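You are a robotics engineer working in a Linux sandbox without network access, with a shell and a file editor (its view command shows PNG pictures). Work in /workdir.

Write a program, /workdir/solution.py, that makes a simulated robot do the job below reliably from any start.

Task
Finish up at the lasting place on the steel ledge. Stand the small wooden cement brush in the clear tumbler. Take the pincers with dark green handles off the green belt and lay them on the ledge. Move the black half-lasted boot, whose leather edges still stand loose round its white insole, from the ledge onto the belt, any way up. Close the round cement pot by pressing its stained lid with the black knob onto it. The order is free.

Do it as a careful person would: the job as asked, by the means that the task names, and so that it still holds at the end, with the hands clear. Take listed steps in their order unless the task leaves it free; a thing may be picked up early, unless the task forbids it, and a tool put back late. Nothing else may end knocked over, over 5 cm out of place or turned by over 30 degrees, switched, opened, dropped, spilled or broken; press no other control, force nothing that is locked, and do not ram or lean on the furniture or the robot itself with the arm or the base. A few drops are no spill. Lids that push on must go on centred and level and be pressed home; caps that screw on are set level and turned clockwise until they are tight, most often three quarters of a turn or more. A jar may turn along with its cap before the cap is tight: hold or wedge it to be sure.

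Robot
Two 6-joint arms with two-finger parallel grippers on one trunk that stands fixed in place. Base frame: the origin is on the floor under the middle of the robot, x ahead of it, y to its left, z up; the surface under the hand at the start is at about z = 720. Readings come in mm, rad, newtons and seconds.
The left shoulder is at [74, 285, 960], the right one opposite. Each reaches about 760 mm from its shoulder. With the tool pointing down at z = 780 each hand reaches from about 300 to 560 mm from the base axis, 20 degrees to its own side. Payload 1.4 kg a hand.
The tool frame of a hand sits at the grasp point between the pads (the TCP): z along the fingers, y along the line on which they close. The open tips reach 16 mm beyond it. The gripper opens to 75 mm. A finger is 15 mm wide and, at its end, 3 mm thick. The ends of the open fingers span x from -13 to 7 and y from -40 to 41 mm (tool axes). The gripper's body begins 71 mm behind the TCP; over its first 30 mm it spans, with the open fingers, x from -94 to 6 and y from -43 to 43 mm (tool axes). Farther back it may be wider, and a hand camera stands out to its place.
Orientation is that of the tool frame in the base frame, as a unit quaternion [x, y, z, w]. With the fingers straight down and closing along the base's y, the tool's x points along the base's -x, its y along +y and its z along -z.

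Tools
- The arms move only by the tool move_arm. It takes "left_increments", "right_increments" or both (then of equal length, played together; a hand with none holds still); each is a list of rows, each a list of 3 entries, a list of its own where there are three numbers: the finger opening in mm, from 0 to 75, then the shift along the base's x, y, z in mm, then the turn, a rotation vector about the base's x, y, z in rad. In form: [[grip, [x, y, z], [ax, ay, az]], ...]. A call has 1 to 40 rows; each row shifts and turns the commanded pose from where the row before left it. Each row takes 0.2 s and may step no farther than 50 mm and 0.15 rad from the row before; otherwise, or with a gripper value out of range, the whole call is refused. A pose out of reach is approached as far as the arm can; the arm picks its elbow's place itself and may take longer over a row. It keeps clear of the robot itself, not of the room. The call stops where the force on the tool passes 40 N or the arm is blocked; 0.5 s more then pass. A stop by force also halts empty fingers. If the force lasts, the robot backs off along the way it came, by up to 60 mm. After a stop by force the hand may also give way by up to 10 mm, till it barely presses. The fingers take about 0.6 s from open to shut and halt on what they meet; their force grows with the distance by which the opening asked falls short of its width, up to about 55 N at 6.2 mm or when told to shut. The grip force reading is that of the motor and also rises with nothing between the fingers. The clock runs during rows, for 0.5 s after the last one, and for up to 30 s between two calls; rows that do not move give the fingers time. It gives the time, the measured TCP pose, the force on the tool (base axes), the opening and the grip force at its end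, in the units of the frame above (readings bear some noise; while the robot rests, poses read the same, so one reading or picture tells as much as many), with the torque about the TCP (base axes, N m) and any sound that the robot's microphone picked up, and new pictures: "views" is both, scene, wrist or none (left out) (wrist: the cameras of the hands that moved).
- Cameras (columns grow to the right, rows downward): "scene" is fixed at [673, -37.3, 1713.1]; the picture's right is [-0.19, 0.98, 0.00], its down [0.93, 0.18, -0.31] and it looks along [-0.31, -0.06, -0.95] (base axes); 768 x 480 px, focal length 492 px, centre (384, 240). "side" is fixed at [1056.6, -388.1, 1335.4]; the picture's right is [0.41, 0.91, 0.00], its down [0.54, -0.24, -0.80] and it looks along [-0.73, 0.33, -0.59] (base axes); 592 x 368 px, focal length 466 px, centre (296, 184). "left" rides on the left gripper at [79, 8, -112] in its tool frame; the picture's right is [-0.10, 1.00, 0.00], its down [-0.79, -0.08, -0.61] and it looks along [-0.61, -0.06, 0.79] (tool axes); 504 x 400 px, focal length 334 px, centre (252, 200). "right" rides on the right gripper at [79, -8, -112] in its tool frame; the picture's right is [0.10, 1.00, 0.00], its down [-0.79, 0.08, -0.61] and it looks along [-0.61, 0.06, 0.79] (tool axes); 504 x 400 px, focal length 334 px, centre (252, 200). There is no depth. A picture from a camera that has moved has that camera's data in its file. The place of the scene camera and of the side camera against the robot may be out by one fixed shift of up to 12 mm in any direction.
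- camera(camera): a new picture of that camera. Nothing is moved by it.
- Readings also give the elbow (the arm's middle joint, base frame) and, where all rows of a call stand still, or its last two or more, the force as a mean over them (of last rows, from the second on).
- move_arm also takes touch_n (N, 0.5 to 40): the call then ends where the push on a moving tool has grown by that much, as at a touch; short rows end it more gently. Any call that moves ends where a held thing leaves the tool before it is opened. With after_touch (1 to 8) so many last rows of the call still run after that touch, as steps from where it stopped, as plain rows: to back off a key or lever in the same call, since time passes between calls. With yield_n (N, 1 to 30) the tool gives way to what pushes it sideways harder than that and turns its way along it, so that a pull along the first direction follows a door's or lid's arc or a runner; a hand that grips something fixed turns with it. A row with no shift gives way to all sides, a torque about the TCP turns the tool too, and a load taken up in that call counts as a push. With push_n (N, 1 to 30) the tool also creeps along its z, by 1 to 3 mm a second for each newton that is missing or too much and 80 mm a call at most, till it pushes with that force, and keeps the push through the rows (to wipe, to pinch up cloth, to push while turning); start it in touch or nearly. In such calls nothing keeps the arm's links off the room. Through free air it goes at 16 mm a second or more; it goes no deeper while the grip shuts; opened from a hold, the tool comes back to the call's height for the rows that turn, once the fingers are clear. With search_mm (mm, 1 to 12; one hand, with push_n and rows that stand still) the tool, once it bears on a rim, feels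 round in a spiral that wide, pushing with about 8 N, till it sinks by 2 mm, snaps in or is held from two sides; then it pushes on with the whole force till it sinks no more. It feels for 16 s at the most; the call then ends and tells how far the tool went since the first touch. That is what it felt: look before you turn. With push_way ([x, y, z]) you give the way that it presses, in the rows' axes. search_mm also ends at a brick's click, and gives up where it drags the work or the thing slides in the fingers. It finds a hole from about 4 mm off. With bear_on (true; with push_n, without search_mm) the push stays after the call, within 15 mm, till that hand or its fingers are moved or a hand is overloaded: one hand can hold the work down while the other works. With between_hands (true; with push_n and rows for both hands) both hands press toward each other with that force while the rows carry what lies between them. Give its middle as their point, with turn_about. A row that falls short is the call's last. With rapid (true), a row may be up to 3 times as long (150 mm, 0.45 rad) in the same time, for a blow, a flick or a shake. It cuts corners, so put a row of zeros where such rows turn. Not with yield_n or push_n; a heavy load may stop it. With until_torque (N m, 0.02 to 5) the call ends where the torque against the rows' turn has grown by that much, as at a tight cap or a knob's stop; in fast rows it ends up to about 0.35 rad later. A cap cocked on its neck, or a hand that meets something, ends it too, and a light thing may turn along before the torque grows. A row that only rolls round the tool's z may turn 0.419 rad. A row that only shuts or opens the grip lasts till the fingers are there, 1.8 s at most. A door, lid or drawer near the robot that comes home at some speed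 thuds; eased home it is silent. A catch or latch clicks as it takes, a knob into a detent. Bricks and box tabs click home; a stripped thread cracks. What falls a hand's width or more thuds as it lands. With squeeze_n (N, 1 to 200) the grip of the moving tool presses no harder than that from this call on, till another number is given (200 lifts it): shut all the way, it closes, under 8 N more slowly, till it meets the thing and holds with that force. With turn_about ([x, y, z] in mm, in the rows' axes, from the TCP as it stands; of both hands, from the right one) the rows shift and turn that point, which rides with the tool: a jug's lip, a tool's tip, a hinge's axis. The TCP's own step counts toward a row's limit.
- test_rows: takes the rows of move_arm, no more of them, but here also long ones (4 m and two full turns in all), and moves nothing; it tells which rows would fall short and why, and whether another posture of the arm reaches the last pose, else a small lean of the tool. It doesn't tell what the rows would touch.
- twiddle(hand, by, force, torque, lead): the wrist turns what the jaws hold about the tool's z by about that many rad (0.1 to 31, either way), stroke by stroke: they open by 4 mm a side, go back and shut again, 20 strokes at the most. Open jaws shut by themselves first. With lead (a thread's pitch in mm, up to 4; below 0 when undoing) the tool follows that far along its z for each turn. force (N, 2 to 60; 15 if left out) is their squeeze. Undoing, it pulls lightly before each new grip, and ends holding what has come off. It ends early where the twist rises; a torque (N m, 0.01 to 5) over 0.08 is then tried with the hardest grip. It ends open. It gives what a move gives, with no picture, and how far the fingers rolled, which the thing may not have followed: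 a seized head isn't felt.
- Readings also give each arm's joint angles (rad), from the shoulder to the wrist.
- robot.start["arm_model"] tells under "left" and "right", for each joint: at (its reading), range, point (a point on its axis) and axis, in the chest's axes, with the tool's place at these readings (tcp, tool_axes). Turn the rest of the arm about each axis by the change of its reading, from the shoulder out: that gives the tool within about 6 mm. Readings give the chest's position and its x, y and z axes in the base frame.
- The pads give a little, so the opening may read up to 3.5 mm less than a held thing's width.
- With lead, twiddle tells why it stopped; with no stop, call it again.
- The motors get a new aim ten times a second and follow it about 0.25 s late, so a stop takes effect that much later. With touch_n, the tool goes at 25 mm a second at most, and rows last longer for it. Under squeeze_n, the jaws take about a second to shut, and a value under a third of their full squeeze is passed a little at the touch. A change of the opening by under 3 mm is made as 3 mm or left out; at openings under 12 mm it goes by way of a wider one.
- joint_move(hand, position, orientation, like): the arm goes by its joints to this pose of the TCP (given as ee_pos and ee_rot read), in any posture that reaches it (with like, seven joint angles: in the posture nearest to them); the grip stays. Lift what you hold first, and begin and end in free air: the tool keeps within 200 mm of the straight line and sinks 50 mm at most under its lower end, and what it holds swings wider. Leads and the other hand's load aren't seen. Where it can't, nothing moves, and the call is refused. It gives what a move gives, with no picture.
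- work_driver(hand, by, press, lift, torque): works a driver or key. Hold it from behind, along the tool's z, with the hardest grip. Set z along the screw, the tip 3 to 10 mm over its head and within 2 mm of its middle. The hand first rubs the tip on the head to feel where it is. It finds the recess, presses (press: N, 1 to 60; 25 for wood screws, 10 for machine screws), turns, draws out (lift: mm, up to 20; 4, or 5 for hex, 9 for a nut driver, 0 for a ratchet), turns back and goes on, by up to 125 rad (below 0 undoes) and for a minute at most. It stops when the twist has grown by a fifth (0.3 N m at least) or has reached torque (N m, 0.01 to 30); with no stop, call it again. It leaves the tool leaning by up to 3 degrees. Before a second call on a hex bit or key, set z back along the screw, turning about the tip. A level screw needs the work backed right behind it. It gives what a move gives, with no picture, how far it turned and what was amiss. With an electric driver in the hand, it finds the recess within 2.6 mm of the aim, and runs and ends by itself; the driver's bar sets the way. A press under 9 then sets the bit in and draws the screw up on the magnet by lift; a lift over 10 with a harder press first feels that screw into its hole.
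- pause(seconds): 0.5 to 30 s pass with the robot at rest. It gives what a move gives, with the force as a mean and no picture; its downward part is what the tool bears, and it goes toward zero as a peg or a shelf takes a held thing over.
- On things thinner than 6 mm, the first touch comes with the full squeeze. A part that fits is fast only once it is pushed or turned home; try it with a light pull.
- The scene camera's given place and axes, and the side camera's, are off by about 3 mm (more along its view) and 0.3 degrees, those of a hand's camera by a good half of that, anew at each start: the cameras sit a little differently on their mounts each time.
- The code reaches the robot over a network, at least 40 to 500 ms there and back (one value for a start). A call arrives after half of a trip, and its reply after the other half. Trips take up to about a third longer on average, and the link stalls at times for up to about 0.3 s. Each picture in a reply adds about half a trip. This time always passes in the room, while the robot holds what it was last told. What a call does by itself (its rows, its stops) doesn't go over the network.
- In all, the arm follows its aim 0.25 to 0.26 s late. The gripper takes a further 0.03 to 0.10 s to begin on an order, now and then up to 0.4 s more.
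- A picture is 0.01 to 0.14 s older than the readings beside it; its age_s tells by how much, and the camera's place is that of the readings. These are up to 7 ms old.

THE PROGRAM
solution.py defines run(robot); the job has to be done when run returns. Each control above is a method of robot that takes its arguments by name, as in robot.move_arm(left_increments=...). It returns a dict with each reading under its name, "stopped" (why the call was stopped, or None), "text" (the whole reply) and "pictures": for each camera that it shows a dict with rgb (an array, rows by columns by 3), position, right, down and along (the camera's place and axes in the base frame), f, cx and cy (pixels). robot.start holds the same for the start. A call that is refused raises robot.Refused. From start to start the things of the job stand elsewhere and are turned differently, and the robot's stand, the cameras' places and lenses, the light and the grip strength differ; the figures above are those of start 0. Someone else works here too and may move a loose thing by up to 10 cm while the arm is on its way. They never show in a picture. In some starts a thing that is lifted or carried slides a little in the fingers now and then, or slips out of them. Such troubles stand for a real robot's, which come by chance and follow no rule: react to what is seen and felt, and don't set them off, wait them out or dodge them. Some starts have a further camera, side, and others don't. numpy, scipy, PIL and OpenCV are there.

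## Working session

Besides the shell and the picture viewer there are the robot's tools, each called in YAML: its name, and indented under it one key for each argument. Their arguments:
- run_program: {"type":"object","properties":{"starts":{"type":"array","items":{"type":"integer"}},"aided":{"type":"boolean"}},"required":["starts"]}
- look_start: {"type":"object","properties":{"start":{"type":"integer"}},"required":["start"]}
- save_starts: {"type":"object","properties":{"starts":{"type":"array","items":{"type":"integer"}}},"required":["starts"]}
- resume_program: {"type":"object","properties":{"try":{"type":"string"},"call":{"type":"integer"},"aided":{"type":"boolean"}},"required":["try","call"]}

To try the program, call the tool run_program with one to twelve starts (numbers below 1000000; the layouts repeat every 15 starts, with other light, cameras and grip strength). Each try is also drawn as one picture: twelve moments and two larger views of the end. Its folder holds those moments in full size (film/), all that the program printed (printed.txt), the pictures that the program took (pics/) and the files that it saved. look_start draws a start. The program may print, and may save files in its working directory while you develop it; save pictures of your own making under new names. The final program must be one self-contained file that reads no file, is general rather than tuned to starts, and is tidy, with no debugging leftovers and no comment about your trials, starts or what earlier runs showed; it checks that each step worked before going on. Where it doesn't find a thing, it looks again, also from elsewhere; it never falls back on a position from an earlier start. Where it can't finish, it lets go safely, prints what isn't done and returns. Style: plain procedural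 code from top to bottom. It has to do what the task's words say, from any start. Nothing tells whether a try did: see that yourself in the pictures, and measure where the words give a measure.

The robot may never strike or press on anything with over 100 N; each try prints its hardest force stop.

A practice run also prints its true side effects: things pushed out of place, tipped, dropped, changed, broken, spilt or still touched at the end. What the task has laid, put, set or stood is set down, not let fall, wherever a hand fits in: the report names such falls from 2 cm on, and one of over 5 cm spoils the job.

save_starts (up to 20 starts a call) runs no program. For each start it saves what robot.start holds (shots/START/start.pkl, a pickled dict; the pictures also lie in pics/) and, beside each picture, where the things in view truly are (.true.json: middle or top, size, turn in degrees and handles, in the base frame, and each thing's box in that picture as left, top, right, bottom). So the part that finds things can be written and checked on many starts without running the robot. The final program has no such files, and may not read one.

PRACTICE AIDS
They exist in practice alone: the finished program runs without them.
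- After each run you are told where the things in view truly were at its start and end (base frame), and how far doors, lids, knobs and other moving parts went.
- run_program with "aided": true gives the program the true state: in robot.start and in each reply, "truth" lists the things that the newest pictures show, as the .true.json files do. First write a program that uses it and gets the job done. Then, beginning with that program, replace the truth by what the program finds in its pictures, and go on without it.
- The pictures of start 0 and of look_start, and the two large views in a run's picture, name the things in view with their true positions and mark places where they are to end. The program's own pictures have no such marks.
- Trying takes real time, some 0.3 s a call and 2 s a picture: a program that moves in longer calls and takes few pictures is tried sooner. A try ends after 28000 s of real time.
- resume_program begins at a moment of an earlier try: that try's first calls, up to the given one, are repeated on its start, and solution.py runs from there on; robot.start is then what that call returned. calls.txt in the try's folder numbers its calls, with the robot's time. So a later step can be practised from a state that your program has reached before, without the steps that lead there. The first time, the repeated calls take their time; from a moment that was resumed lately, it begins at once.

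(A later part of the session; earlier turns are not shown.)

```bash
cd /workdir/dev && cat p2_calib.py p3_see.py
```

```text
# ---------------------------------------------------------------- cameras

def blur(image, sigma):
    return cv2.GaussianBlur(np.float32(image), (0, 0), sigma)


def make_view(picture):
    axes = Rotation.from_matrix(np.c_[picture["right"], picture["down"], picture["along"]]).as_matrix()
    return {"rgb": np.float32(picture["rgb"]), "at": np.array(picture["position"], float), "axes": axes,
            "f": picture["f"], "middle": np.array([picture["cx"], picture["cy"]]) - 0.5,
            "clear": np.ones(picture["rgb"].shape[:2], bool), "soften": 0.3}


def project(view, points):
    local = (points - view["at"]) @ view["axes"]
    return view["middle"] + view["f"] * local[..., :2] / np.maximum(local[..., 2:], 1.0)


def pixel_rays(view):
    rows, columns = np.indices(view["clear"].shape)
    flat = (np.dstack([columns, rows]) - view["middle"]) / view["f"]
    return np.dstack([flat, np.ones(rows.shape)]) @ view["axes"].T


def grid_to_picture(view, grid, z):
    """Homography from a level grid (x0, y0, cell, rows along x, columns along y) to the picture."""
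    x0, y0, cell = grid[:3]
    lens = np.array([[view["f"], 0, view["middle"][0]], [0, view["f"], view["middle"][1]], [0, 0, 1]])
    return lens @ view["axes"].T @ np.c_[[0, cell, 0], [cell, 0, 0], np.array([x0, y0, z]) - view["at"]]


def flatten(view, image, grid, z):
    """The image as seen from straight above, true to scale at the height z."""
    return cv2.warpPerspective(np.float32(image), grid_to_picture(view, grid, z), (grid[4], grid[3]),
                               flags=cv2.INTER_LINEAR | cv2.WARP_INVERSE_MAP)


def grid_points(grid, z):
    x, y = np.meshgrid(grid[0] + grid[2] * np.arange(grid[3]), grid[1] + grid[2] * np.arange(grid[4]), indexing="ij")
    return np.stack([x, y, np.full_like(x, z)], -1)


def greenness(view):
    """About 1 on the bare belt and about 0 on anything grey, black or brown."""
    if "green" not in view:
        rgb = blur(view["rgb"], 0.7) + 6
        over_red, over_blue = np.log(rgb[..., 1] / rgb[..., 0]), np.log(rgb[..., 1] / rgb[..., 2])
        sure = (over_red > 0.35) & (over_blue > -0.2) & (over_blue < 0.4) & (rgb[..., 1] > 45)
        if sure.sum() < 200:
            view["green"] = np.zeros_like(over_red)
        else:
            hue = np.clip(2.5 - np.abs(over_blue - np.median(over_blue[sure])) / 0.1, 0, 1)
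            light = np.clip(rgb[..., 1] / np.median(rgb[..., 1][sure]) * 5 - 1.5, 0, 1)
            view["green"] = np.clip(over_red / np.median(over_red[sure]), 0, 1) * hue * light
    return view["green"]


# ---------------------------------------------------------------- calibration by the belt's grain

BELT_GRID = (340.0, -720.0, 2.0, 320, 480)


def belt_grain(view):
    """The belt's fine mottling on BELT_GRID, and where it is seen."""
    if "bare" not in view:
        other = np.uint8(greenness(view) < 0.55)
        _, labels, stats, _ = cv2.connectedComponentsWithStats(other)
        view["bare"] = (other == 0) | (stats[:, cv2.CC_STAT_AREA] < 40)[labels]
        view["light"] = np.log(blur(view["rgb"] @ np.float32([0.25, 0.45, 0.3]), view["soften"]) + 3)
    seen = np.uint8(flatten(view, view["bare"], BELT_GRID, BELT_Z) > 0.99)
    seen = np.float32(cv2.erode(seen, np.ones((7, 7), np.uint8)))
    grain, weight = flatten(view, view["light"], BELT_GRID, BELT_Z) * seen, blur(seen, 6) + 1e-4
    for _ in range(2):
        grain = grain - seen * blur(grain, 6) / weight
    return np.tanh(blur(grain, 1) / (blur(seen, 1) + 1e-4) / 0.04) * seen, seen


def swung(view, shift, twist, pivot):
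    rot = turn(twist)
    return dict(view, at=pivot + rot @ (view["at"] - pivot) + shift, axes=rot @ view["axes"])


def match_roughly(view, chart, tcp, spread):
    """Try turns of the hand about the TCP, and all small shifts, for the best fit to the chart."""
    grain, seen = belt_grain(view)
    points = grid_points(BELT_GRID, BELT_Z)
    near = seen * chart[1] * (np.linalg.norm(points - view["at"], axis=2) < 1.7 * (view["at"][2] - BELT_Z))
    if near.sum() < 3500:
        return None
    cells, slack = np.argwhere(near), 16
    low, high = cells.min(0), cells.max(0) + 1
    window = (*points[tuple(low)][:2], BELT_GRID[2], *(high - low))
    around = np.pad(chart[0], slack)[low[0]:high[0] + 2 * slack, low[1]:high[1] + 2 * slack]
    to_grid = np.linalg.inv(grid_to_picture(view, BELT_GRID, BELT_Z))
    best = (-1.0, None)
    steps = [np.arange(-(spread // size), spread // size + 1) * size for size in (2.5, 2.0, 1.5)]
    for twist in np.radians(np.stack(np.meshgrid(*steps), -1).reshape(-1, 3)):
        trial = swung(view, 0, twist, tcp)
        patch = cv2.warpPerspective(grain * near, to_grid @ grid_to_picture(trial, window, BELT_Z),
                                    (window[4], window[3]), flags=cv2.INTER_LINEAR | cv2.WARP_INVERSE_MAP)
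        _, score, _, (column, row) = cv2.minMaxLoc(cv2.matchTemplate(around, patch, cv2.TM_CCORR_NORMED))
        if score > best[0]:
            best = (score, swung(trial, BELT_GRID[2] * np.array([row - slack, column - slack, 0]), [0, 0, 0], tcp))
    return best[1]


def match_finely(view, chart):
    """Gauss-Newton fit of the camera's pose to the chart; None unless the grain agrees."""
    points, chart_slope = grid_points(BELT_GRID, BELT_Z), np.stack(np.gradient(chart[0], BELT_GRID[2]), -1)
    for _ in range(12):
        grain, seen = belt_grain(view)
        both = cv2.erode(np.uint8(seen * chart[1]), np.ones((3, 3), np.uint8)) > 0
        if both.sum() < 6000:
            return None
        grain = grain * chart[0][both].std() / grain[both].std()
        rays = points[both] - view["at"]
        moves = np.stack([np.broadcast_to(e, rays.shape) for e in np.eye(3)] + [np.cross(e, rays) for e in np.eye(3)], 1)
        moves = moves[..., :2] - rays[:, None, :2] * moves[..., 2:] / rays[:, None, 2:]
        slope = (chart_slope + np.stack(np.gradient(grain, BELT_GRID[2]), -1))[both] / 2
        jac, miss = np.einsum("nkd,nd->nk", moves, slope), (grain - chart[0])[both]
        weighted = jac / (1 + (miss / (2 * miss.std())) ** 2)[:, None]
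        step = 1.5 * np.linalg.solve(weighted.T @ jac, weighted.T @ miss)
        view = swung(view, step[:3], step[3:], view["at"])
        if np.linalg.norm(step[:3]) < 0.05:
            break
    return view if np.corrcoef(grain[both], chart[0][both])[0, 1] > 0.42 else None


def fit_errors(arm):
    """Fit the arm's errors to its sightings; returns how far off each sighting remains (mm)."""
    def misses(scaled):
        out = [scaled]
        for q, p_seen, rot_seen in arm["sightings"]:
            p, rot = forward(arm, q, scaled * ERROR_SPREAD)[:2]
            out += [p_seen - p, cv2.Rodrigues(rot_seen @ rot.T)[0].ravel() * 250]
        return np.concatenate(out)

    fit = least_squares(misses, arm["error"] / ERROR_SPREAD, loss="soft_l1", f_scale=2.0, ftol=1e-4)
    arm["error"] = fit.x * ERROR_SPREAD
    return np.linalg.norm(fit.fun[len(ERROR_SPREAD):].reshape(-1, 6), axis=1)


def hide(view, points):
    """Mark what lies behind the hull of these points as not seen."""
    hull = cv2.convexHull(np.int32(project(view, points)))
    view["clear"] = cv2.fillConvexPoly(np.uint8(view["clear"]), hull, 0) > 0


def hand_view(robot, arm):
    """A new picture of the hand's camera, placed where that camera truly is, with the gripper marked."""
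    view = make_view(robot.camera(camera=arm["hand"])["pictures"][arm["hand"]])
    p, rot = arm["read"]
    view["mount"], view["mount_axes"], view["soften"] = (view["at"] - p) @ rot, rot.T @ view["axes"], 0.8
    finger = np.array([(4, -2, 18), (4, 6, 18), (-15, -2, 18), (7, -2, -66), (7, 32, -66), (7, 30, -45), (-55, -2, -66)])
    for side in (1, -1):
        hide(view, p + ((finger + [0, arm["width"] / 2, 0]) * [1, side, 1]) @ rot.T)
    view["clear"][290:] = False
    return place_view(view, arm)


def place_view(view, arm):
    p, rot = where(arm)
    view["at"], view["axes"] = p + rot @ view["mount"], rot @ view["mount_axes"]
    return view


def sight_belt(arm, view, chart):
    """Add the hand's pose, as the belt's grain shows it, to the arm's sightings."""
    spread = (8.0, 4.0, 2.0)[len(arm["sightings"])] if len(arm["sightings"]) < 3 else 0.0
    found = match_roughly(view, chart, where(arm)[0], spread)
    found = found and match_finely(found, chart)
    if found:
        rot = found["axes"] @ view["mount_axes"].T
        arm["sightings"].append((arm["q"], found["at"] - rot @ view["mount"], rot))
        fit_errors(arm)
    return found


def scene_view(robot, frames=1):
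    views = [make_view(robot.camera(camera="scene")["pictures"]["scene"]) for _ in range(frames)]
    return dict(views[0], rgb=np.mean([view["rgb"] for view in views], 0))



# ---------------------------------------------------------------- finding things

def find_ledge_edge(view):
    """The line x = a * y + b on which the ledge meets the belt, as (a, b)."""
    grid = (250.0, -500.0, 1.0, 350, 800)
    green = cv2.blur(flatten(view, greenness(view), grid, LEDGE_Z), (25, 3))
    rise = green[8:] - green[:-8] - 2 * np.maximum.accumulate(green[:-8] > 0.7)
    x, y = grid[0] + 4 + rise.argmax(0), grid[1] + np.arange(grid[4])
    keep = np.abs(x - np.median(x)) < 25
    for bound in (8, 3, 3):
        edge = np.polyfit(y[keep], x[keep], 1)
        keep = np.abs(x - np.polyval(edge, y)) < bound
    return edge


def past_edge(edge, points):
    """How far points lie out on the belt; below 0 on the ledge."""
    return points[..., 0] - np.polyval(edge, points[..., 1])


def floor_at(edge, points):
    return np.where(past_edge(edge, points) > 0, BELT_Z, LEDGE_Z)


def evidence(view, edge):
    """Picture-sized maps, from 1 (is such stuff) to -1 (is not); 0 where the picture cannot tell."""
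    if "evidence" not in view:
        rgb, green = blur(view["rgb"], 0.6) + 6, greenness(view)
        rays = pixel_rays(view)
        across = past_edge(edge, view["at"] + rays * (LEDGE_Z - view["at"][2]) / np.minimum(rays[..., 2:], -0.1))
        belt, ledge = view["clear"] & (across > 4), view["clear"] & (across < -4) & (across > 6 - LEDGE_WIDTH)
        light = rgb[..., 1]
        level = np.median(light[green > 0.8]) if (green > 0.8).sum() > 200 else 100.0
        shine = np.median(light[ledge]) if ledge.any() else level
        span = int(30 * view["f"] / (view["at"][2] - LEDGE_Z))
        around = cv2.morphologyEx(light, cv2.MORPH_CLOSE, np.ones((span, span), np.uint8))
        foreign = np.clip((0.85 - green) / 0.45, 0, 1)
        limit = np.where(belt, 0.85 * level, np.clip(0.55 * shine, 0.5 * level, 0.9 * level))
        black = np.clip(3.5 - 3 * light / limit, 0, 1) * foreign
        solid = np.where(belt, foreign, np.maximum(black, np.clip((0.9 - light / around) / 0.25, 0, 1)))
        bulk = cv2.morphologyEx(np.float32(black), cv2.MORPH_CLOSE, np.ones((span * 3 // 4,) * 2, np.uint8))
        wood = np.clip((np.log(rgb[..., 0] / rgb[..., 2]) + 0.05) / 0.35, 0, 1) * (rgb[..., 0] > 0.6 * level)
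        view["evidence"] = {"solid": (2 * solid - 1) * (belt | ledge), "steel": (2 * solid - 1) * belt,
                            "black": (2 * black - 1) * view["clear"], "bulk": (2 * bulk - 1) * (belt | ledge),
                            "wood": (2 * wood - 1) * view["clear"], "clutter": -solid * (belt | ledge)}
    return view["evidence"]


def draw_shape(shape, yaw, cell):
    """Masks of a shape's kinds of stuff, and of the strip round it, on a grid centred on its origin."""
    half = int((max(np.linalg.norm(points, axis=1).max() for _, _, points in shape) + 16) / cell)
    masks = {}
    for stuff, width, points in shape:
        mask = masks.setdefault(stuff, np.zeros((6 * half + 3,) * 2, np.uint8))
        corners = np.int32(np.round((np.array(points) @ about_z(yaw)[:2, :2].T)[:, ::-1] * 3 / cell + 3 * half + 1))
        if width:
            cv2.polylines(mask, [corners], False, 1, int(round(3 * width / cell)))
        else:
            cv2.fillPoly(mask, [corners], 1)
    gap = cv2.distanceTransform(1 - np.max(list(masks.values()), 0), cv2.DIST_L2, 3) * cell / 3
    masks["clutter"] = (gap > 4) & (gap < 10)
    return {stuff: cv2.resize(np.float32(mask), (2 * half + 1,) * 2, interpolation=cv2.INTER_AREA)
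            for stuff, mask in masks.items()}


def match_shape(view, edge, shape, near, radius, yaws, cell):
    """The best fit of a shape within radius of a point and at its height: (score, place, yaw, share in sight)."""
    slack, maps, best = int(radius / cell), None, (-np.inf,)
    for yaw in yaws:
        masks = draw_shape(shape, yaw, cell)
        stencil = np.dstack(list(masks.values()))
        if maps is None:
            half = slack + len(stencil) // 2
            grid = (near[0] - half * cell, near[1] - half * cell, cell, 2 * half + 1, 2 * half + 1)
            maps = np.dstack([flatten(view, evidence(view, edge)[stuff], grid, near[2]) for stuff in masks])
        stencil /= stencil[..., :-1].sum()
        _, score, _, (column, row) = cv2.minMaxLoc(cv2.matchTemplate(maps, stencil, cv2.TM_CCORR))
        if score > best[0]:
            seen = (stencil * (maps[row:row + len(stencil), column:column + len(stencil)] != 0))[..., :-1].sum()
            best = (score, near + cell * np.array([row - slack, column - slack, 0]), yaw, seen)
    return best


def find_flat(view, edge, name, near, radius, yaw=0.0, swing=np.pi, shapes=None):
    """Find the brush, the pincers or the boot where it lies."""
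    near = np.array([near[0], near[1], floor_at(edge, near) + MIDDLE_HEIGHT[name]])
    yaws = yaw + np.linspace(-swing, swing, 2 * int(swing / 0.09) + 1)
    fits = [(*match_shape(view, edge, shape, near, radius, yaws, 3.0), shape) for shape in shapes or SHAPES[name]]
    _, at, yaw, _, shape = max(fits, key=lambda fit: fit[0])
    at[2] = floor_at(edge, at) + MIDDLE_HEIGHT[name]
    yaws = np.unique(yaw + np.linspace(-1, 1, 9) * min(swing, 0.06))
    score, at, yaw, seen = match_shape(view, edge, shape, at, 7, yaws, 1.0)
    return {"score": score, "seen": seen, "at": at, "yaw": wrap(yaw), "shape": shape}


def sample(image, pixels):
    return cv2.remap(np.float32(image), np.float32(pixels), None, cv2.INTER_LINEAR)


def circle(count):
    angles = np.arange(count) * 2 * np.pi / count
    return np.c_[np.cos(angles), np.sin(angles), np.zeros(count)]


def ring_normals(view, centre, spokes, radius):
    """Pixels of a ring, and its outward normals in the picture."""
    pixels = project(view, centre + radius * spokes)
    along = np.roll(pixels, -1, 0) - np.roll(pixels, 1, 0)
    normals = along[:, ::-1] * [1, -1] / (np.linalg.norm(along, axis=1, keepdims=True) + 1e-9)
    return pixels, normals * np.sign(np.sum(normals * (pixels - pixels.mean(0))))


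def find_round(view, edge, name, near, radius, z, admit=None):
    """Find the level ring of the lid, the pot or the tumbler at the height z, by its edge and what it encloses."""
    size, cell = RING_RADIUS[name], 1.5
    slack, half = int(radius / cell), int(size / cell) + 3
    grid = (near[0] - (slack + half) * cell, near[1] - (slack + half) * cell, cell, *[2 * (slack + half) + 1] * 2)
    seen = cv2.erode(np.uint8(flatten(view, view["clear"], grid, z) > 0.99), np.ones((5, 5), np.uint8))
    slope_x, slope_y = np.gradient(flatten(view, np.log(blur(view["rgb"], view["soften"]) + 25), grid, z), axis=(0, 1))
    grain = np.dstack([(slope_x ** 2 - slope_y ** 2).mean(2), 2 * (slope_x * slope_y).mean(2)])
    grain = blur(grain, 0.7) * (seen / (blur((slope_x ** 2 + slope_y ** 2).mean(2), 0.7) + 0.001))[..., None]
    x, y = np.mgrid[-half:half + 1, -half:half + 1] * cell
    distance, angle = np.hypot(x, y), np.arctan2(y, x)
    ring, inside = np.exp(-((distance - size) / 1.2) ** 2), (distance < size - 6) / np.sum(distance < size - 6)
    stencil = np.dstack([np.cos(2 * angle), np.sin(2 * angle)]) * (ring / ring.sum())[..., None]
    scores = cv2.matchTemplate(np.float32(grain), np.float32(stencil), cv2.TM_CCORR)
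    for stuff, (least, most) in ENCLOSED[name].items():
        stuff_map, seen_map = flatten(view, evidence(view, edge)[stuff] > 0, grid, z), np.float32(seen)
        share = [cv2.matchTemplate(image, np.float32(inside), cv2.TM_CCORR) for image in (stuff_map * seen, seen_map)]
        share = share[0] / (share[1] + 0.01)
        scores -= np.clip(3 * np.maximum(least - share, share - most), 0, 0.5)
    places = grid_points(grid, z)[half:-half, half:-half]
    if admit:
        scores[~admit(places)] = -1
    best = np.unravel_index(scores.argmax(), scores.shape)
    seen = sample(view["clear"], [project(view, places[best] + size * circle(60))]).mean()
    return {"score": scores[best], "seen": seen, "at": places[best], "yaw": 0.0}


def fit_ring(view, centre, axes, edges, free):
    """Refine a ring's pose. edges: (radius, 1 where brighter outside or 0 for any edge); free: x y z and two leans."""
    spokes, free = circle(120), np.array(free, bool)

    def pose(values):
        change = np.zeros(5)
        change[free] = values
        return centre + change[:3], turn([change[3] / 40, change[4] / 40, 0]) @ axes

    def weakness(values):
        middle, rot = pose(values)
        total = 0.0
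        for radius, sign in edges:
            pixels, normals = ring_normals(view, middle, spokes @ rot.T, radius)
            step = (sample(image, [pixels + normals]) - sample(image, [pixels - normals]))[0]
            strength = step.mean(1) if sign else np.sqrt((step ** 2).mean(1))
            total -= np.mean(np.tanh(strength / 0.35) * sample(clear, [pixels])[0])
        return total

    clear, values = cv2.erode(np.uint8(view["clear"]), np.ones((7, 7), np.uint8), borderValue=0), np.zeros(free.sum())
    for sigma in (2.5, 1.5, 0.8):
        image = np.log(blur(view["rgb"], sigma) + 25)
        simplex = values + sigma * 0.6 * np.vstack([np.zeros(len(values)), np.eye(len(values))])
        fit = minimize(weakness, values, method="Nelder-Mead",
                       options={"initial_simplex": simplex, "xatol": 0.03, "fatol": 1e-4})
        values = fit.x
    return (*pose(values), -fit.fun)


def find_standing_brush(view, edge, tumbler):
    """The brush leaning from the tumbler's bottom through its mouth: how well it shows, and where its top is."""
    feet = np.vstack([radius * circle(count) for radius, count in ((0, 1), (10, 6), (19, 12), (28, 18))])
    rests = np.vstack([32 * circle(40), 22 * circle(24), 11 * circle(12)]) + [0, 0, TUMBLER_RIM_Z - TUMBLER_FLOOR_Z]
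    axes = (rests[None] - feet[:, None]).reshape(-1, 3)
    axes /= np.linalg.norm(axes, axis=1, keepdims=True)
    feet = np.repeat(feet, len(rests), 0) + [*tumbler[:2], TUMBLER_FLOOR_Z]
    pixels = project(view, feet[:, None] + np.r_[8:26:4, 54:168:4][:, None] * axes[:, None])
    wood, seen = sample(evidence(view, edge)["wood"] > -0.5, pixels), sample(view["clear"], pixels)
    scores = (wood * seen).sum(1) / np.maximum(seen.sum(1), 12)
    best = scores.argmax()
    return {"score": scores[best], "at": feet[best] + 170 * axes[best], "lean": np.arccos(axes[best, 2])}
```

```bash
cd /workdir/dev && cat p4_plan.py p5_task.py
```

```text
# ---------------------------------------------------------------- keeping clear

MAP_GRID = (60.0, -800.0, 4.0, 215, 330)


def outline(thing):
    """Points round a thing's footprint, at its middle height."""
    if "shape" in thing:
        flat = np.vstack([np.array(points) + width / 2 * corner
                          for _, width, points in thing["shape"] for corner in circle(4)[:, :2]])
        hull = cv2.convexHull(np.float32(flat))[:, 0]
        share = np.linspace(0, 1, 10, endpoint=False)[:, None, None]
        flat = (hull + share * (np.roll(hull, -1, 0) - hull)).reshape(-1, 2)
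        return thing["at"] + np.c_[flat, np.zeros(len(flat))] @ about_z(thing["yaw"]).T
    return thing["at"] + thing["radius"] * circle(24)


def at_height(points, z):
    return np.c_[points[:, :2], np.full(len(points), z)]


def stamp(heights, points, top):
    """Raise the map to top within the hull of these points."""
    cells = np.int32(np.round((points[:, 1::-1] - MAP_GRID[1::-1]) / MAP_GRID[2]))
    np.maximum(heights, top * cv2.fillConvexPoly(np.zeros_like(heights), cv2.convexHull(cells), 1), out=heights)


def map_strangers(view, edge, things):
    """A height map of the bench with all that is not one of the known things."""
    rest, maps = dict(view), evidence(view, edge)
    for thing in things.values():
        points = np.vstack([outline(thing) + 14 * corner for corner in circle(8)])
        hide(rest, np.vstack([at_height(points, BELT_Z), at_height(points, thing["top"])]))
    strange = (np.maximum(maps["solid"], maps["wood"] * np.abs(maps["solid"])) > 0.3) & rest["clear"]
    points = grid_points(MAP_GRID, 0)
    heights = np.float32(floor_at(edge, points))
    for z in (LEDGE_Z, LEDGE_Z + 35):
        blobs = cv2.morphologyEx(np.uint8(flatten(view, strange, MAP_GRID, z) > 0.5), cv2.MORPH_OPEN, np.ones((4, 4)))
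        _, labels, stats, _ = cv2.connectedComponentsWithStats(blobs)
        tall = np.where(points[..., 1] > 280, 850, 812)
        heights = np.maximum(heights, np.where(stats[labels, cv2.CC_STAT_AREA] > 200, tall, 750) * blobs)
    return np.float32(heights)


def height_map(site, without=None, margin=10):
    """The bench with everything on it but one thing, all grown sideways by a margin."""
    heights = site["strangers"].copy()
    for name, thing in site["things"].items():
        if name != without:
            stamp(heights, outline(thing), thing["top"])
    return cv2.dilate(heights, cv2.getStructuringElement(cv2.MORPH_ELLIPSE, (2 * int(margin / MAP_GRID[2]) + 1,) * 2))


def height_under(heights, points):
    cells = np.int32(np.round((points[..., :2] - MAP_GRID[:2]) / MAP_GRID[2]))
    cells = np.clip(cells, 0, np.array(heights.shape) - 1)
    return heights[cells[..., 0], cells[..., 1]]


def hand_points(opening):
    """Points on the hand, in tool axes; the very tips, which may touch the bench, are left out."""
    fingers = [(x, side * (opening / 2 + y), 9 - 80 * t) for t in np.linspace(0, 1, 7) for side in (1, -1)
               for x in (4, -13 - 47 * t) for y in (0, 3 + 27 * t)]
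    body = product(np.linspace(-94, 6, 6), np.linspace(-48, 48, 5), (-71, -110, -170, -240))
    camera = product((55, 80, 105), (-35, -8, 20), (-90, -115, -140))
    return np.array([*fingers, *body, *camera])


def clearance(arm, q, heights, points):
    """The least height of the tool's points over the map; far below 0 where the arm nears the robot's trunk."""
    p, rot, joints, _ = forward(arm, q, arm["error"])
    if np.linalg.norm(np.linspace(joints[2], joints[4], 6)[:, :2], axis=1).min() < 195:
        return -100.0
    points = p + points @ rot.T
    return np.min(points[:, 2] - height_under(heights, points))


def feasible(arm, poses, heights, opening):
    """Whether the arm reaches all these poses with the hand clear of the map."""
    points = hand_points(opening)
    for p, rot in poses:
        q = reach(arm, p, rot)
        if q is None or clearance(arm, q, heights, points) < 0:
            return False
    return True


def route(arm, start, goal, heights, step):
    """The lowest joint path from start to goal that keeps hand and load clear, and how high it arches (rad)."""
    points = np.vstack([hand_points(max(arm["width"], arm["grip"])), arm["load"]])
    ends = [clearance(arm, q, heights, points) for q in (start, goal)]
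    length = np.abs((goal - start) * [500, 450, 400, 280, 280, 200]).max()
    for arch in (0.0, 0.05, 0.1, 0.16, 0.24, 0.35, 0.5, 0.7):
        shares = np.linspace(0, 1, int((length + 900 * arch) / step) + 3)[1:]
        rise = np.clip(np.minimum(shares, 1 - shares) * (2 + length / (450 * arch + 1)), 0, 1) if arch else 0 * shares
        along = np.clip(shares * (1 + 0.8 * arch) - 0.4 * arch, 0, 1)
        path = start + along[:, None] * (goal - start) + arch * rise[:, None] * [0, -1, 0, 1, 0, 0]
        path[:-1] = np.clip(path[:-1], arm["range"][:, 0] + 0.04, arm["range"][:, 1] - 0.04)
        needs = np.minimum(15, np.minimum(ends[0] + 300 * shares, ends[1] + 300 * (1 - shares)) - 8)
        if all(clearance(arm, q, heights, points) > need for q, need in zip(path, needs)):
            return path, arch
    return None, np.inf


def travel(robot, arm, p, rot, heights):
    """Go to a true pose by a clear way."""
    goal = reach(arm, p, rot, 0.05)
    path = None if goal is None else route(arm, arm["q"], goal, heights, 22.0 if len(arm["load"]) else 36.0)[0]
    if path is None:
        raise Trouble("there is no clear way")
    follow(robot, arm, path)


# ---------------------------------------------------------------- getting ready

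PARKED = {"left": (np.array([170.0, 560.0, 980.0]), attitude(1.1)),
          "right": (np.array([200.0, -560.0, 980.0]), attitude(-1.0))}
# Poses from which the hand's camera sees much of the belt: x beyond the ledge's edge, y, z and the attitude.
CALIBRATION_POSES = [((30, -320, 920), (0, 0.25)), ((10, -260, 890), (0.1, 0.3, 0, 0.3)), ((160, -300, 890), (0, 0.75)),
                     ((170, -330, 880), (0, 0.8, 0, 1.4)), ((120, -330, 840), (0, 0.45, 0, 1.2)),
                     ((100, -60, 900), (0.6, 0.8, 0, -1.4)), ((-20, -100, 900), (0.6, 0.25, 0, -1.0)),
                     ((0, -330, 930), (0, 0.1))]


def look(robot, arm):
    take_readings(arm, robot.pause(seconds=0.5))
    return hand_view(robot, arm)


def get_ready(robot, site):
    """Park both arms, find the ledge, and learn where the right hand truly is from the belt's grain."""
    arm, unknown = site["arm"], np.full(MAP_GRID[3:], 870, np.float32)
    for each in (make_arm(robot.start, "left"), arm):
        travel(robot, each, *PARKED[each["hand"]], unknown)
    scene = scene_view(robot, 3)
    site["edge"], chart = find_ledge_edge(scene), belt_grain(scene)
    take_stock(site, scene)
    for (x, y, z), angles in CALIBRATION_POSES * 2:
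        pose = (np.array([np.polyval(site["edge"], y) + x, y, z]), attitude(*angles))
        if len(arm["sightings"]) < 7 and feasible(arm, [pose], height_map(site, margin=30) + 25, 75):
            travel(robot, arm, *pose, height_map(site, margin=30) + 25)
            sight_belt(arm, look(robot, arm), chart)
    if len(arm["sightings"]) < 3:
        raise Trouble("the hand's camera cannot be matched to the belt")


# ---------------------------------------------------------------- taking stock

NAMES = ("pot", "lid", "tumbler", "brush", "pincers", "boot")


def on_ledge(site, points, margin):
    across = past_edge(site["edge"], points)
    return (across < -margin) & (across > margin - LEDGE_WIDTH)


def recognise(site, view, things):
    """Add what a view shows, of the things not yet found, to things."""
    edge, last = site["edge"], site["last"]
    bench = np.array([np.polyval(edge, -150) + 90, -150.0, 0.0])

    def ring(name, z, admit):
        def allowed(places):
            return admit(places) & np.all([np.linalg.norm((places - wrong)[..., :2], axis=-1) > 15
                                           for wrong in site["mistaken"] + [np.zeros(3)]], 0)
        return find_round(view, edge, name, bench, 510, z, allowed)

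    def standing(places):
        return on_ledge(site, places, 20)

    def keep(name, found, least, **facts):
        if found["score"] > least:
            things.setdefault(name, dict(found, **facts))

    if "pot" not in things or "lid" not in things:
        pot = ring("pot", POT_RIM_Z, standing)
        loose = ring("lid", BELT_Z + LID_HEIGHT + 1, lambda places: past_edge(edge, places) > -LEDGE_WIDTH)
        capping = ring("lid", POT_RIM_Z + LID_HEIGHT - LID_SINK / 2, standing)
        if capping["score"] > loose["score"] - 0.1 and pot["score"] < 0.5 and "pot" not in things:
            keep("lid", capping, 0.35, radius=46, top=815.0, on_pot=True)
            keep("pot", capping, 0.35, radius=42, top=POT_RIM_Z, at=at_height(capping["at"][None], POT_RIM_Z)[0])
        else:
            keep("lid", loose, 0.45, radius=46, top=755.0, on_pot=False)
            keep("pot", pot, 0.45, radius=42, top=POT_RIM_Z)
    if "tumbler" not in things:
        pot_at = things["pot"]["at"] if "pot" in things else np.zeros(3)
        found = ring("tumbler", TUMBLER_RIM_Z,
                     lambda places: standing(places) & (np.linalg.norm((places - pot_at)[..., :2], axis=-1) > 75))
        keep("tumbler", found, 0.42, radius=40, top=TUMBLER_RIM_Z)
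    if "brush" not in things and "tumbler" in things:
        found = find_standing_brush(view, edge, things["tumbler"]["at"])
        keep("brush", found, 0.55, radius=55, top=905.0, yaw=0.0, at=(found["at"] + things["tumbler"]["at"]) / 2)
    if "brush" not in things:
        keep("brush", find_flat(view, edge, "brush", bench, 440), 0.22, top=730.0)
    if "pincers" not in things:
        found = find_flat(view, edge, "pincers", bench, 400)
        keep("pincers", found, max(0.15, 0.35 * found["seen"]), top=739.0)
    if "boot" not in things:
        near = last["boot"]["at"] if "boot" in last else bench - [230, 80, 0]
        found = find_flat(view, edge, "boot", near, 135 if "boot" in last else 170)
        keep("boot", found, 0.45, top=803.0)


def take_stock(site, scene):
    site["things"] = {}
    recognise(site, scene, site["things"])
    site["strangers"] = map_strangers(scene, site["edge"], site["things"])
    site["last"].update(site["things"])


def hover_pose(arm, point, heights, height):
    """A pose from which the hand's camera looks down on a point."""
    bearing = np.arctan2(*(point - arm["points"][0])[1::-1])
    for out, back in product(np.arange(0.0, 1.0, 0.1), (height, height + 60)):
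        rot = attitude(bearing, out)
        pose = (point - back * rot[:, 2], rot)
        if feasible(arm, [pose], heights + 20, 75):
            return pose
    return None


def survey(robot, site):
    """With the arm out of the way, find all things; look for missing ones with the hand's camera."""
    arm = site["arm"]
    travel(robot, arm, *PARKED["right"], height_map(site))
    scene = scene_view(robot, 2)
    take_stock(site, scene)
    spots = [site["last"][name]["at"] for name in NAMES if name in site["last"] and name not in site["things"]]
    spots += [[np.polyval(site["edge"], y) + x, y, LEDGE_Z] for x, y in product((-130, 40, 190), (-450, -270, -90, 90))]
    for spot in spots:
        if len(site["things"]) == len(NAMES):
            break
        heights = np.maximum(height_map(site), 815)
        pose = hover_pose(arm, np.array([spot[0], spot[1], 770.0]), heights, 160)
        if pose:
            travel(robot, arm, *pose, heights)
            recognise(site, look(robot, arm), site["things"])
    site["strangers"] = map_strangers(scene, site["edge"], site["things"])
    site["last"].update(site["things"])


def check_place(site, view, name, slack):
    """Refine a thing's place from a close view; it must lie within slack of where it was."""
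    thing = site["things"][name]
    if "shape" in thing:
        swing = 0.0 if name == "boot" else 0.1
        found = find_flat(view, site["edge"], name, thing["at"], slack + 15, thing["yaw"], swing, [thing["shape"]])
    else:
        found = find_round(view, site["edge"], name, thing["at"], slack + 15, thing["at"][2])
    shift = np.linalg.norm((found["at"] - thing["at"])[:2])
    if found["score"] < 0.35 * max(found["seen"], 0.12) or shift > slack:
        raise Trouble("the %s is not where it was seen" % name)
    if name == "pot":
        found["at"] = fit_ring(view, found["at"], np.eye(3), POT_EDGES, [1, 1, 0, 0, 0])[0]
    if name == "lid":
        found["at"] = fit_ring(view, found["at"], np.eye(3), LID_EDGES, [1, 1, 1] + [thing["on_pot"]] * 2)[0]
    thing.update(at=found["at"], yaw=found["yaw"])
    return thing


def inspect(robot, site, name):
    """Confirm the pot's or the tumbler's place from above."""
    arm, thing, heights = site["arm"], site["things"][name], height_map(site)
    pose = hover_pose(arm, thing["at"], heights, 100)
    if not pose:
        raise Trouble("the %s is out of reach" % name)
    travel(robot, arm, *pose, heights)
    check_place(site, look(robot, arm), name, 28)


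# ---------------------------------------------------------------- picking up and setting down

PAD = np.array([-5.0, 0.0, 9.0])


def grasps(point, opening, twists, outs, sides, floor=None):
    """Ways to take a point (in the thing's frame), the most upright first; with floor, the tips reach down to it."""
    tips = np.array([(x, y * (opening / 2 + 3), 16) for x in (-13, 2) for y in (1, -1)])
    ways = []
    for twist, out, side in product(twists, outs, sides):
        rot = about_z(twist) @ turn([side, 0, 0]) @ attitude(0, out)
        tcp = np.array(point, float) - rot @ PAD
        if floor is not None:
            tcp[2] = floor - (tips @ rot.T)[:, 2].min()
        skew = abs(wrap(2 * (twist - twists[0])) / 2)
        ways.append({"tcp": tcp, "rot": rot, "opening": opening, "touch": floor is not None,
                     "cost": abs(out - outs[0]) + 2.5 * abs(side) + 1.5 * skew})
    return sorted(ways, key=lambda way: way["cost"])


def grasp_pose(thing, way, back=0.0, up=0.0):
    """The tool's pose for a grasp, drawn back along the fingers or raised."""
    spin = about_z(thing["yaw"])
    return thing["at"] + spin @ (way["tcp"] - back * way["rot"][:, 2]) + up * UP, spin @ way["rot"]


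def usable(site, name, ways, rise):
    """Those ways to grasp a thing, and raise it, for which there is reach and room."""
    thing, heights = site["things"][name], height_map(site, name, 5)
    for way in ways:
        poses = [grasp_pose(thing, way), grasp_pose(thing, way, back=STANDOFFS[name][0]), grasp_pose(thing, way, up=rise)]
        if feasible(site["arm"], poses, heights, way["opening"]):
            yield way


STANDOFFS = {"lid": (90, 35), "brush": (90, 35), "pincers": (90, 35), "boot": (125, 70)}


def pick(robot, site, name, way, widths):
    """Come down on a thing, looking at it on the way, and shut the fingers; widths: what they then should read."""
    arm, thing = site["arm"], site["things"][name]
    high, low = STANDOFFS[name]
    arm["grip"] = way["opening"]
    travel(robot, arm, *grasp_pose(thing, way, back=high), height_map(site))
    check_place(site, look(robot, arm), name, 28)
    go(robot, arm, *grasp_pose(thing, way, back=low))
    settle(robot, arm, *grasp_pose(thing, way, back=low), within=2.5, tries=2)
    check_place(site, look(robot, arm), name, 10)
    go(robot, arm, *grasp_pose(thing, way, back=12), step=8, touch_n=20)
    settle(robot, arm, *grasp_pose(thing, way, back=12), within=1.5, tries=3)
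    go(robot, arm, *grasp_pose(thing, way, up=-4 * way["touch"]), step=4)
    if not way["touch"]:
        settle(robot, arm, *grasp_pose(thing, way), within=1.5, tries=2)
    grip(robot, arm, 0, 6)
    p, rot = where(arm)
    arm["load"] = (at_height(outline(thing), thing["at"][2] - FOOT_DEPTH[name]) - p) @ rot
    site["held"] = {"name": name, "thing": site["things"].pop(name), "way": way, "widths": widths, "pose": (p, rot)}
    check_grip(site)


FOOT_DEPTH = {"lid": LID_HEIGHT, "brush": 4.5, "pincers": 10.0, "boot": 40.0}


def check_grip(site):
    held = site["held"]
    if not held["widths"][0] < site["arm"]["width"] < held["widths"][1]:
        raise Trouble("the %s is not in the fingers as it should be" % held["name"])


def raise_load(robot, site, rise):
    arm = site["arm"]
    p, rot = site["held"]["pose"]
    go(robot, arm, p + rise * UP, rot, step=7, keep_lead=False)
    settle(robot, arm, p + rise * UP, rot, within=6, tries=2)
    check_grip(site)


def held_pose(site, at, yaw, up=0.0):
    """The tool's pose that brings the held thing to a place and yaw."""
    thing, (p, rot) = site["held"]["thing"], site["held"]["pose"]
    spin = about_z(yaw - thing["yaw"])
    return at + spin @ (p - thing["at"]) + up * UP, spin @ rot


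def back_off(robot, arm, distance):
    """Draw the hand back along its fingers, as far of the distance as it can go."""
    p, rot = where(arm)
    for share, way in product((1.0, 0.6, 0.3), (-rot[:, 2], UP)):
        if line(arm, arm["q"], p + share * distance * way, rot, 12):
            go(robot, arm, p + share * distance * way, rot, step=12, keep_lead=False, may_stop=True)
            return


def release(robot, site, opening, at=None, yaw=None):
    """Open the fingers and draw back; the thing is then taken to lie at the given place."""
    arm, held = site["arm"], site["held"]
    grip(robot, arm, opening)
    site["held"], arm["load"] = None, np.zeros((0, 3))
    if at is not None:
        site["things"][held["name"]] = site["last"][held["name"]] = dict(held["thing"], at=at, yaw=yaw)
    back_off(robot, arm, STANDOFFS[held["name"]][0])


def set_down(robot, site, at, yaw):
    """From just above, lower the held thing till it rests at a place, and let go."""
    arm = site["arm"]
    go(robot, arm, *held_pose(site, at, yaw, 10), step=6)
    settle(robot, arm, *held_pose(site, at, yaw, 10), within=3, tries=2)
    go(robot, arm, *held_pose(site, at, yaw, -4), step=3, may_stop=True)
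    release(robot, site, min(site["held"]["way"]["opening"], arm["width"] + 24), at, yaw)


def free_places(site, name, middles, yaws, fits, heights):
    """Places and yaws at which a thing's footprint is free and fits(points) holds all over it."""
    local = outline(dict(site["things"][name], at=np.zeros(3), yaw=0.0))[::3]
    local = np.vstack([local, local * 0.5])
    for yaw in yaws:
        points = middles[:, None] + local @ about_z(yaw).T
        good = np.all(fits(points) & (height_under(heights, points) <= LEDGE_Z), 1)
        for middle in middles[good]:
            yield np.array([*middle[:2], floor_at(site["edge"], middle) + FOOT_DEPTH[name]]), yaw


def carry(robot, site, name, ways, widths, places, rise=45):
    """Move a thing to the best of the places, given as (cost, place, yaw), that goes with a grasp."""
    arm, thing, heights = site["arm"], site["things"][name], height_map(site, name)
    places = sorted(places, key=lambda place: place[0])
    for way in usable(site, name, ways, rise):
        p, rot = grasp_pose(thing, way)
        laden = dict(arm, width=widths[1], grip=0, load=(at_height(outline(thing), BELT_Z) - p) @ rot)
        start, options = reach(arm, p + rise * UP, rot), []
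        for cost, at, yaw in places[:600]:
            poses = [grasp_pose({"at": at, "yaw": yaw}, way, *offset) for offset in ((0, rise), (0, 0), (60, 0))]
            if len(options) < 25 and feasible(arm, poses, heights, way["opening"]):
                options.append((cost + 700 * route(laden, start, reach(arm, *poses[0]), heights, 30)[1], at, yaw))
        cost, at, yaw = min(options, key=lambda option: option[0], default=(np.inf, None, None))
        if cost < np.inf:
            pick(robot, site, name, way, widths)
            raise_load(robot, site, rise)
            travel(robot, arm, *held_pose(site, at, yaw, rise), heights)
            check_grip(site)
            set_down(robot, site, at, yaw)
            return True
    return False


def bench_places(site, across, along):
    return np.array([(np.polyval(site["edge"], y) + x, y, 0.0) for x, y in product(across, along)])


def let_go_safely(robot, site):
    """After trouble: put back what is still held, or just open the fingers, and get the hand clear."""
    arm, held = site["arm"], site["held"]
    if held and held["widths"][0] < arm["width"] and held["name"] != "boot":
        at, yaw = held["thing"]["at"], held["thing"]["yaw"]
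        if np.linalg.norm(where(arm)[0] - held["pose"][0]) > 60:
            travel(robot, arm, *held_pose(site, at, yaw, 45), height_map(site))
        set_down(robot, site, at, yaw)
    elif held:
        p, rot = where(arm)
        if held["name"] == "boot" and arm["width"] > 5:
            go(robot, arm, [p[0], p[1], held["pose"][0][2] - 4], rot, step=4, keep_lead=False, may_stop=True)
        release(robot, site, held["way"]["opening"])
    else:
        back_off(robot, arm, 50)
```

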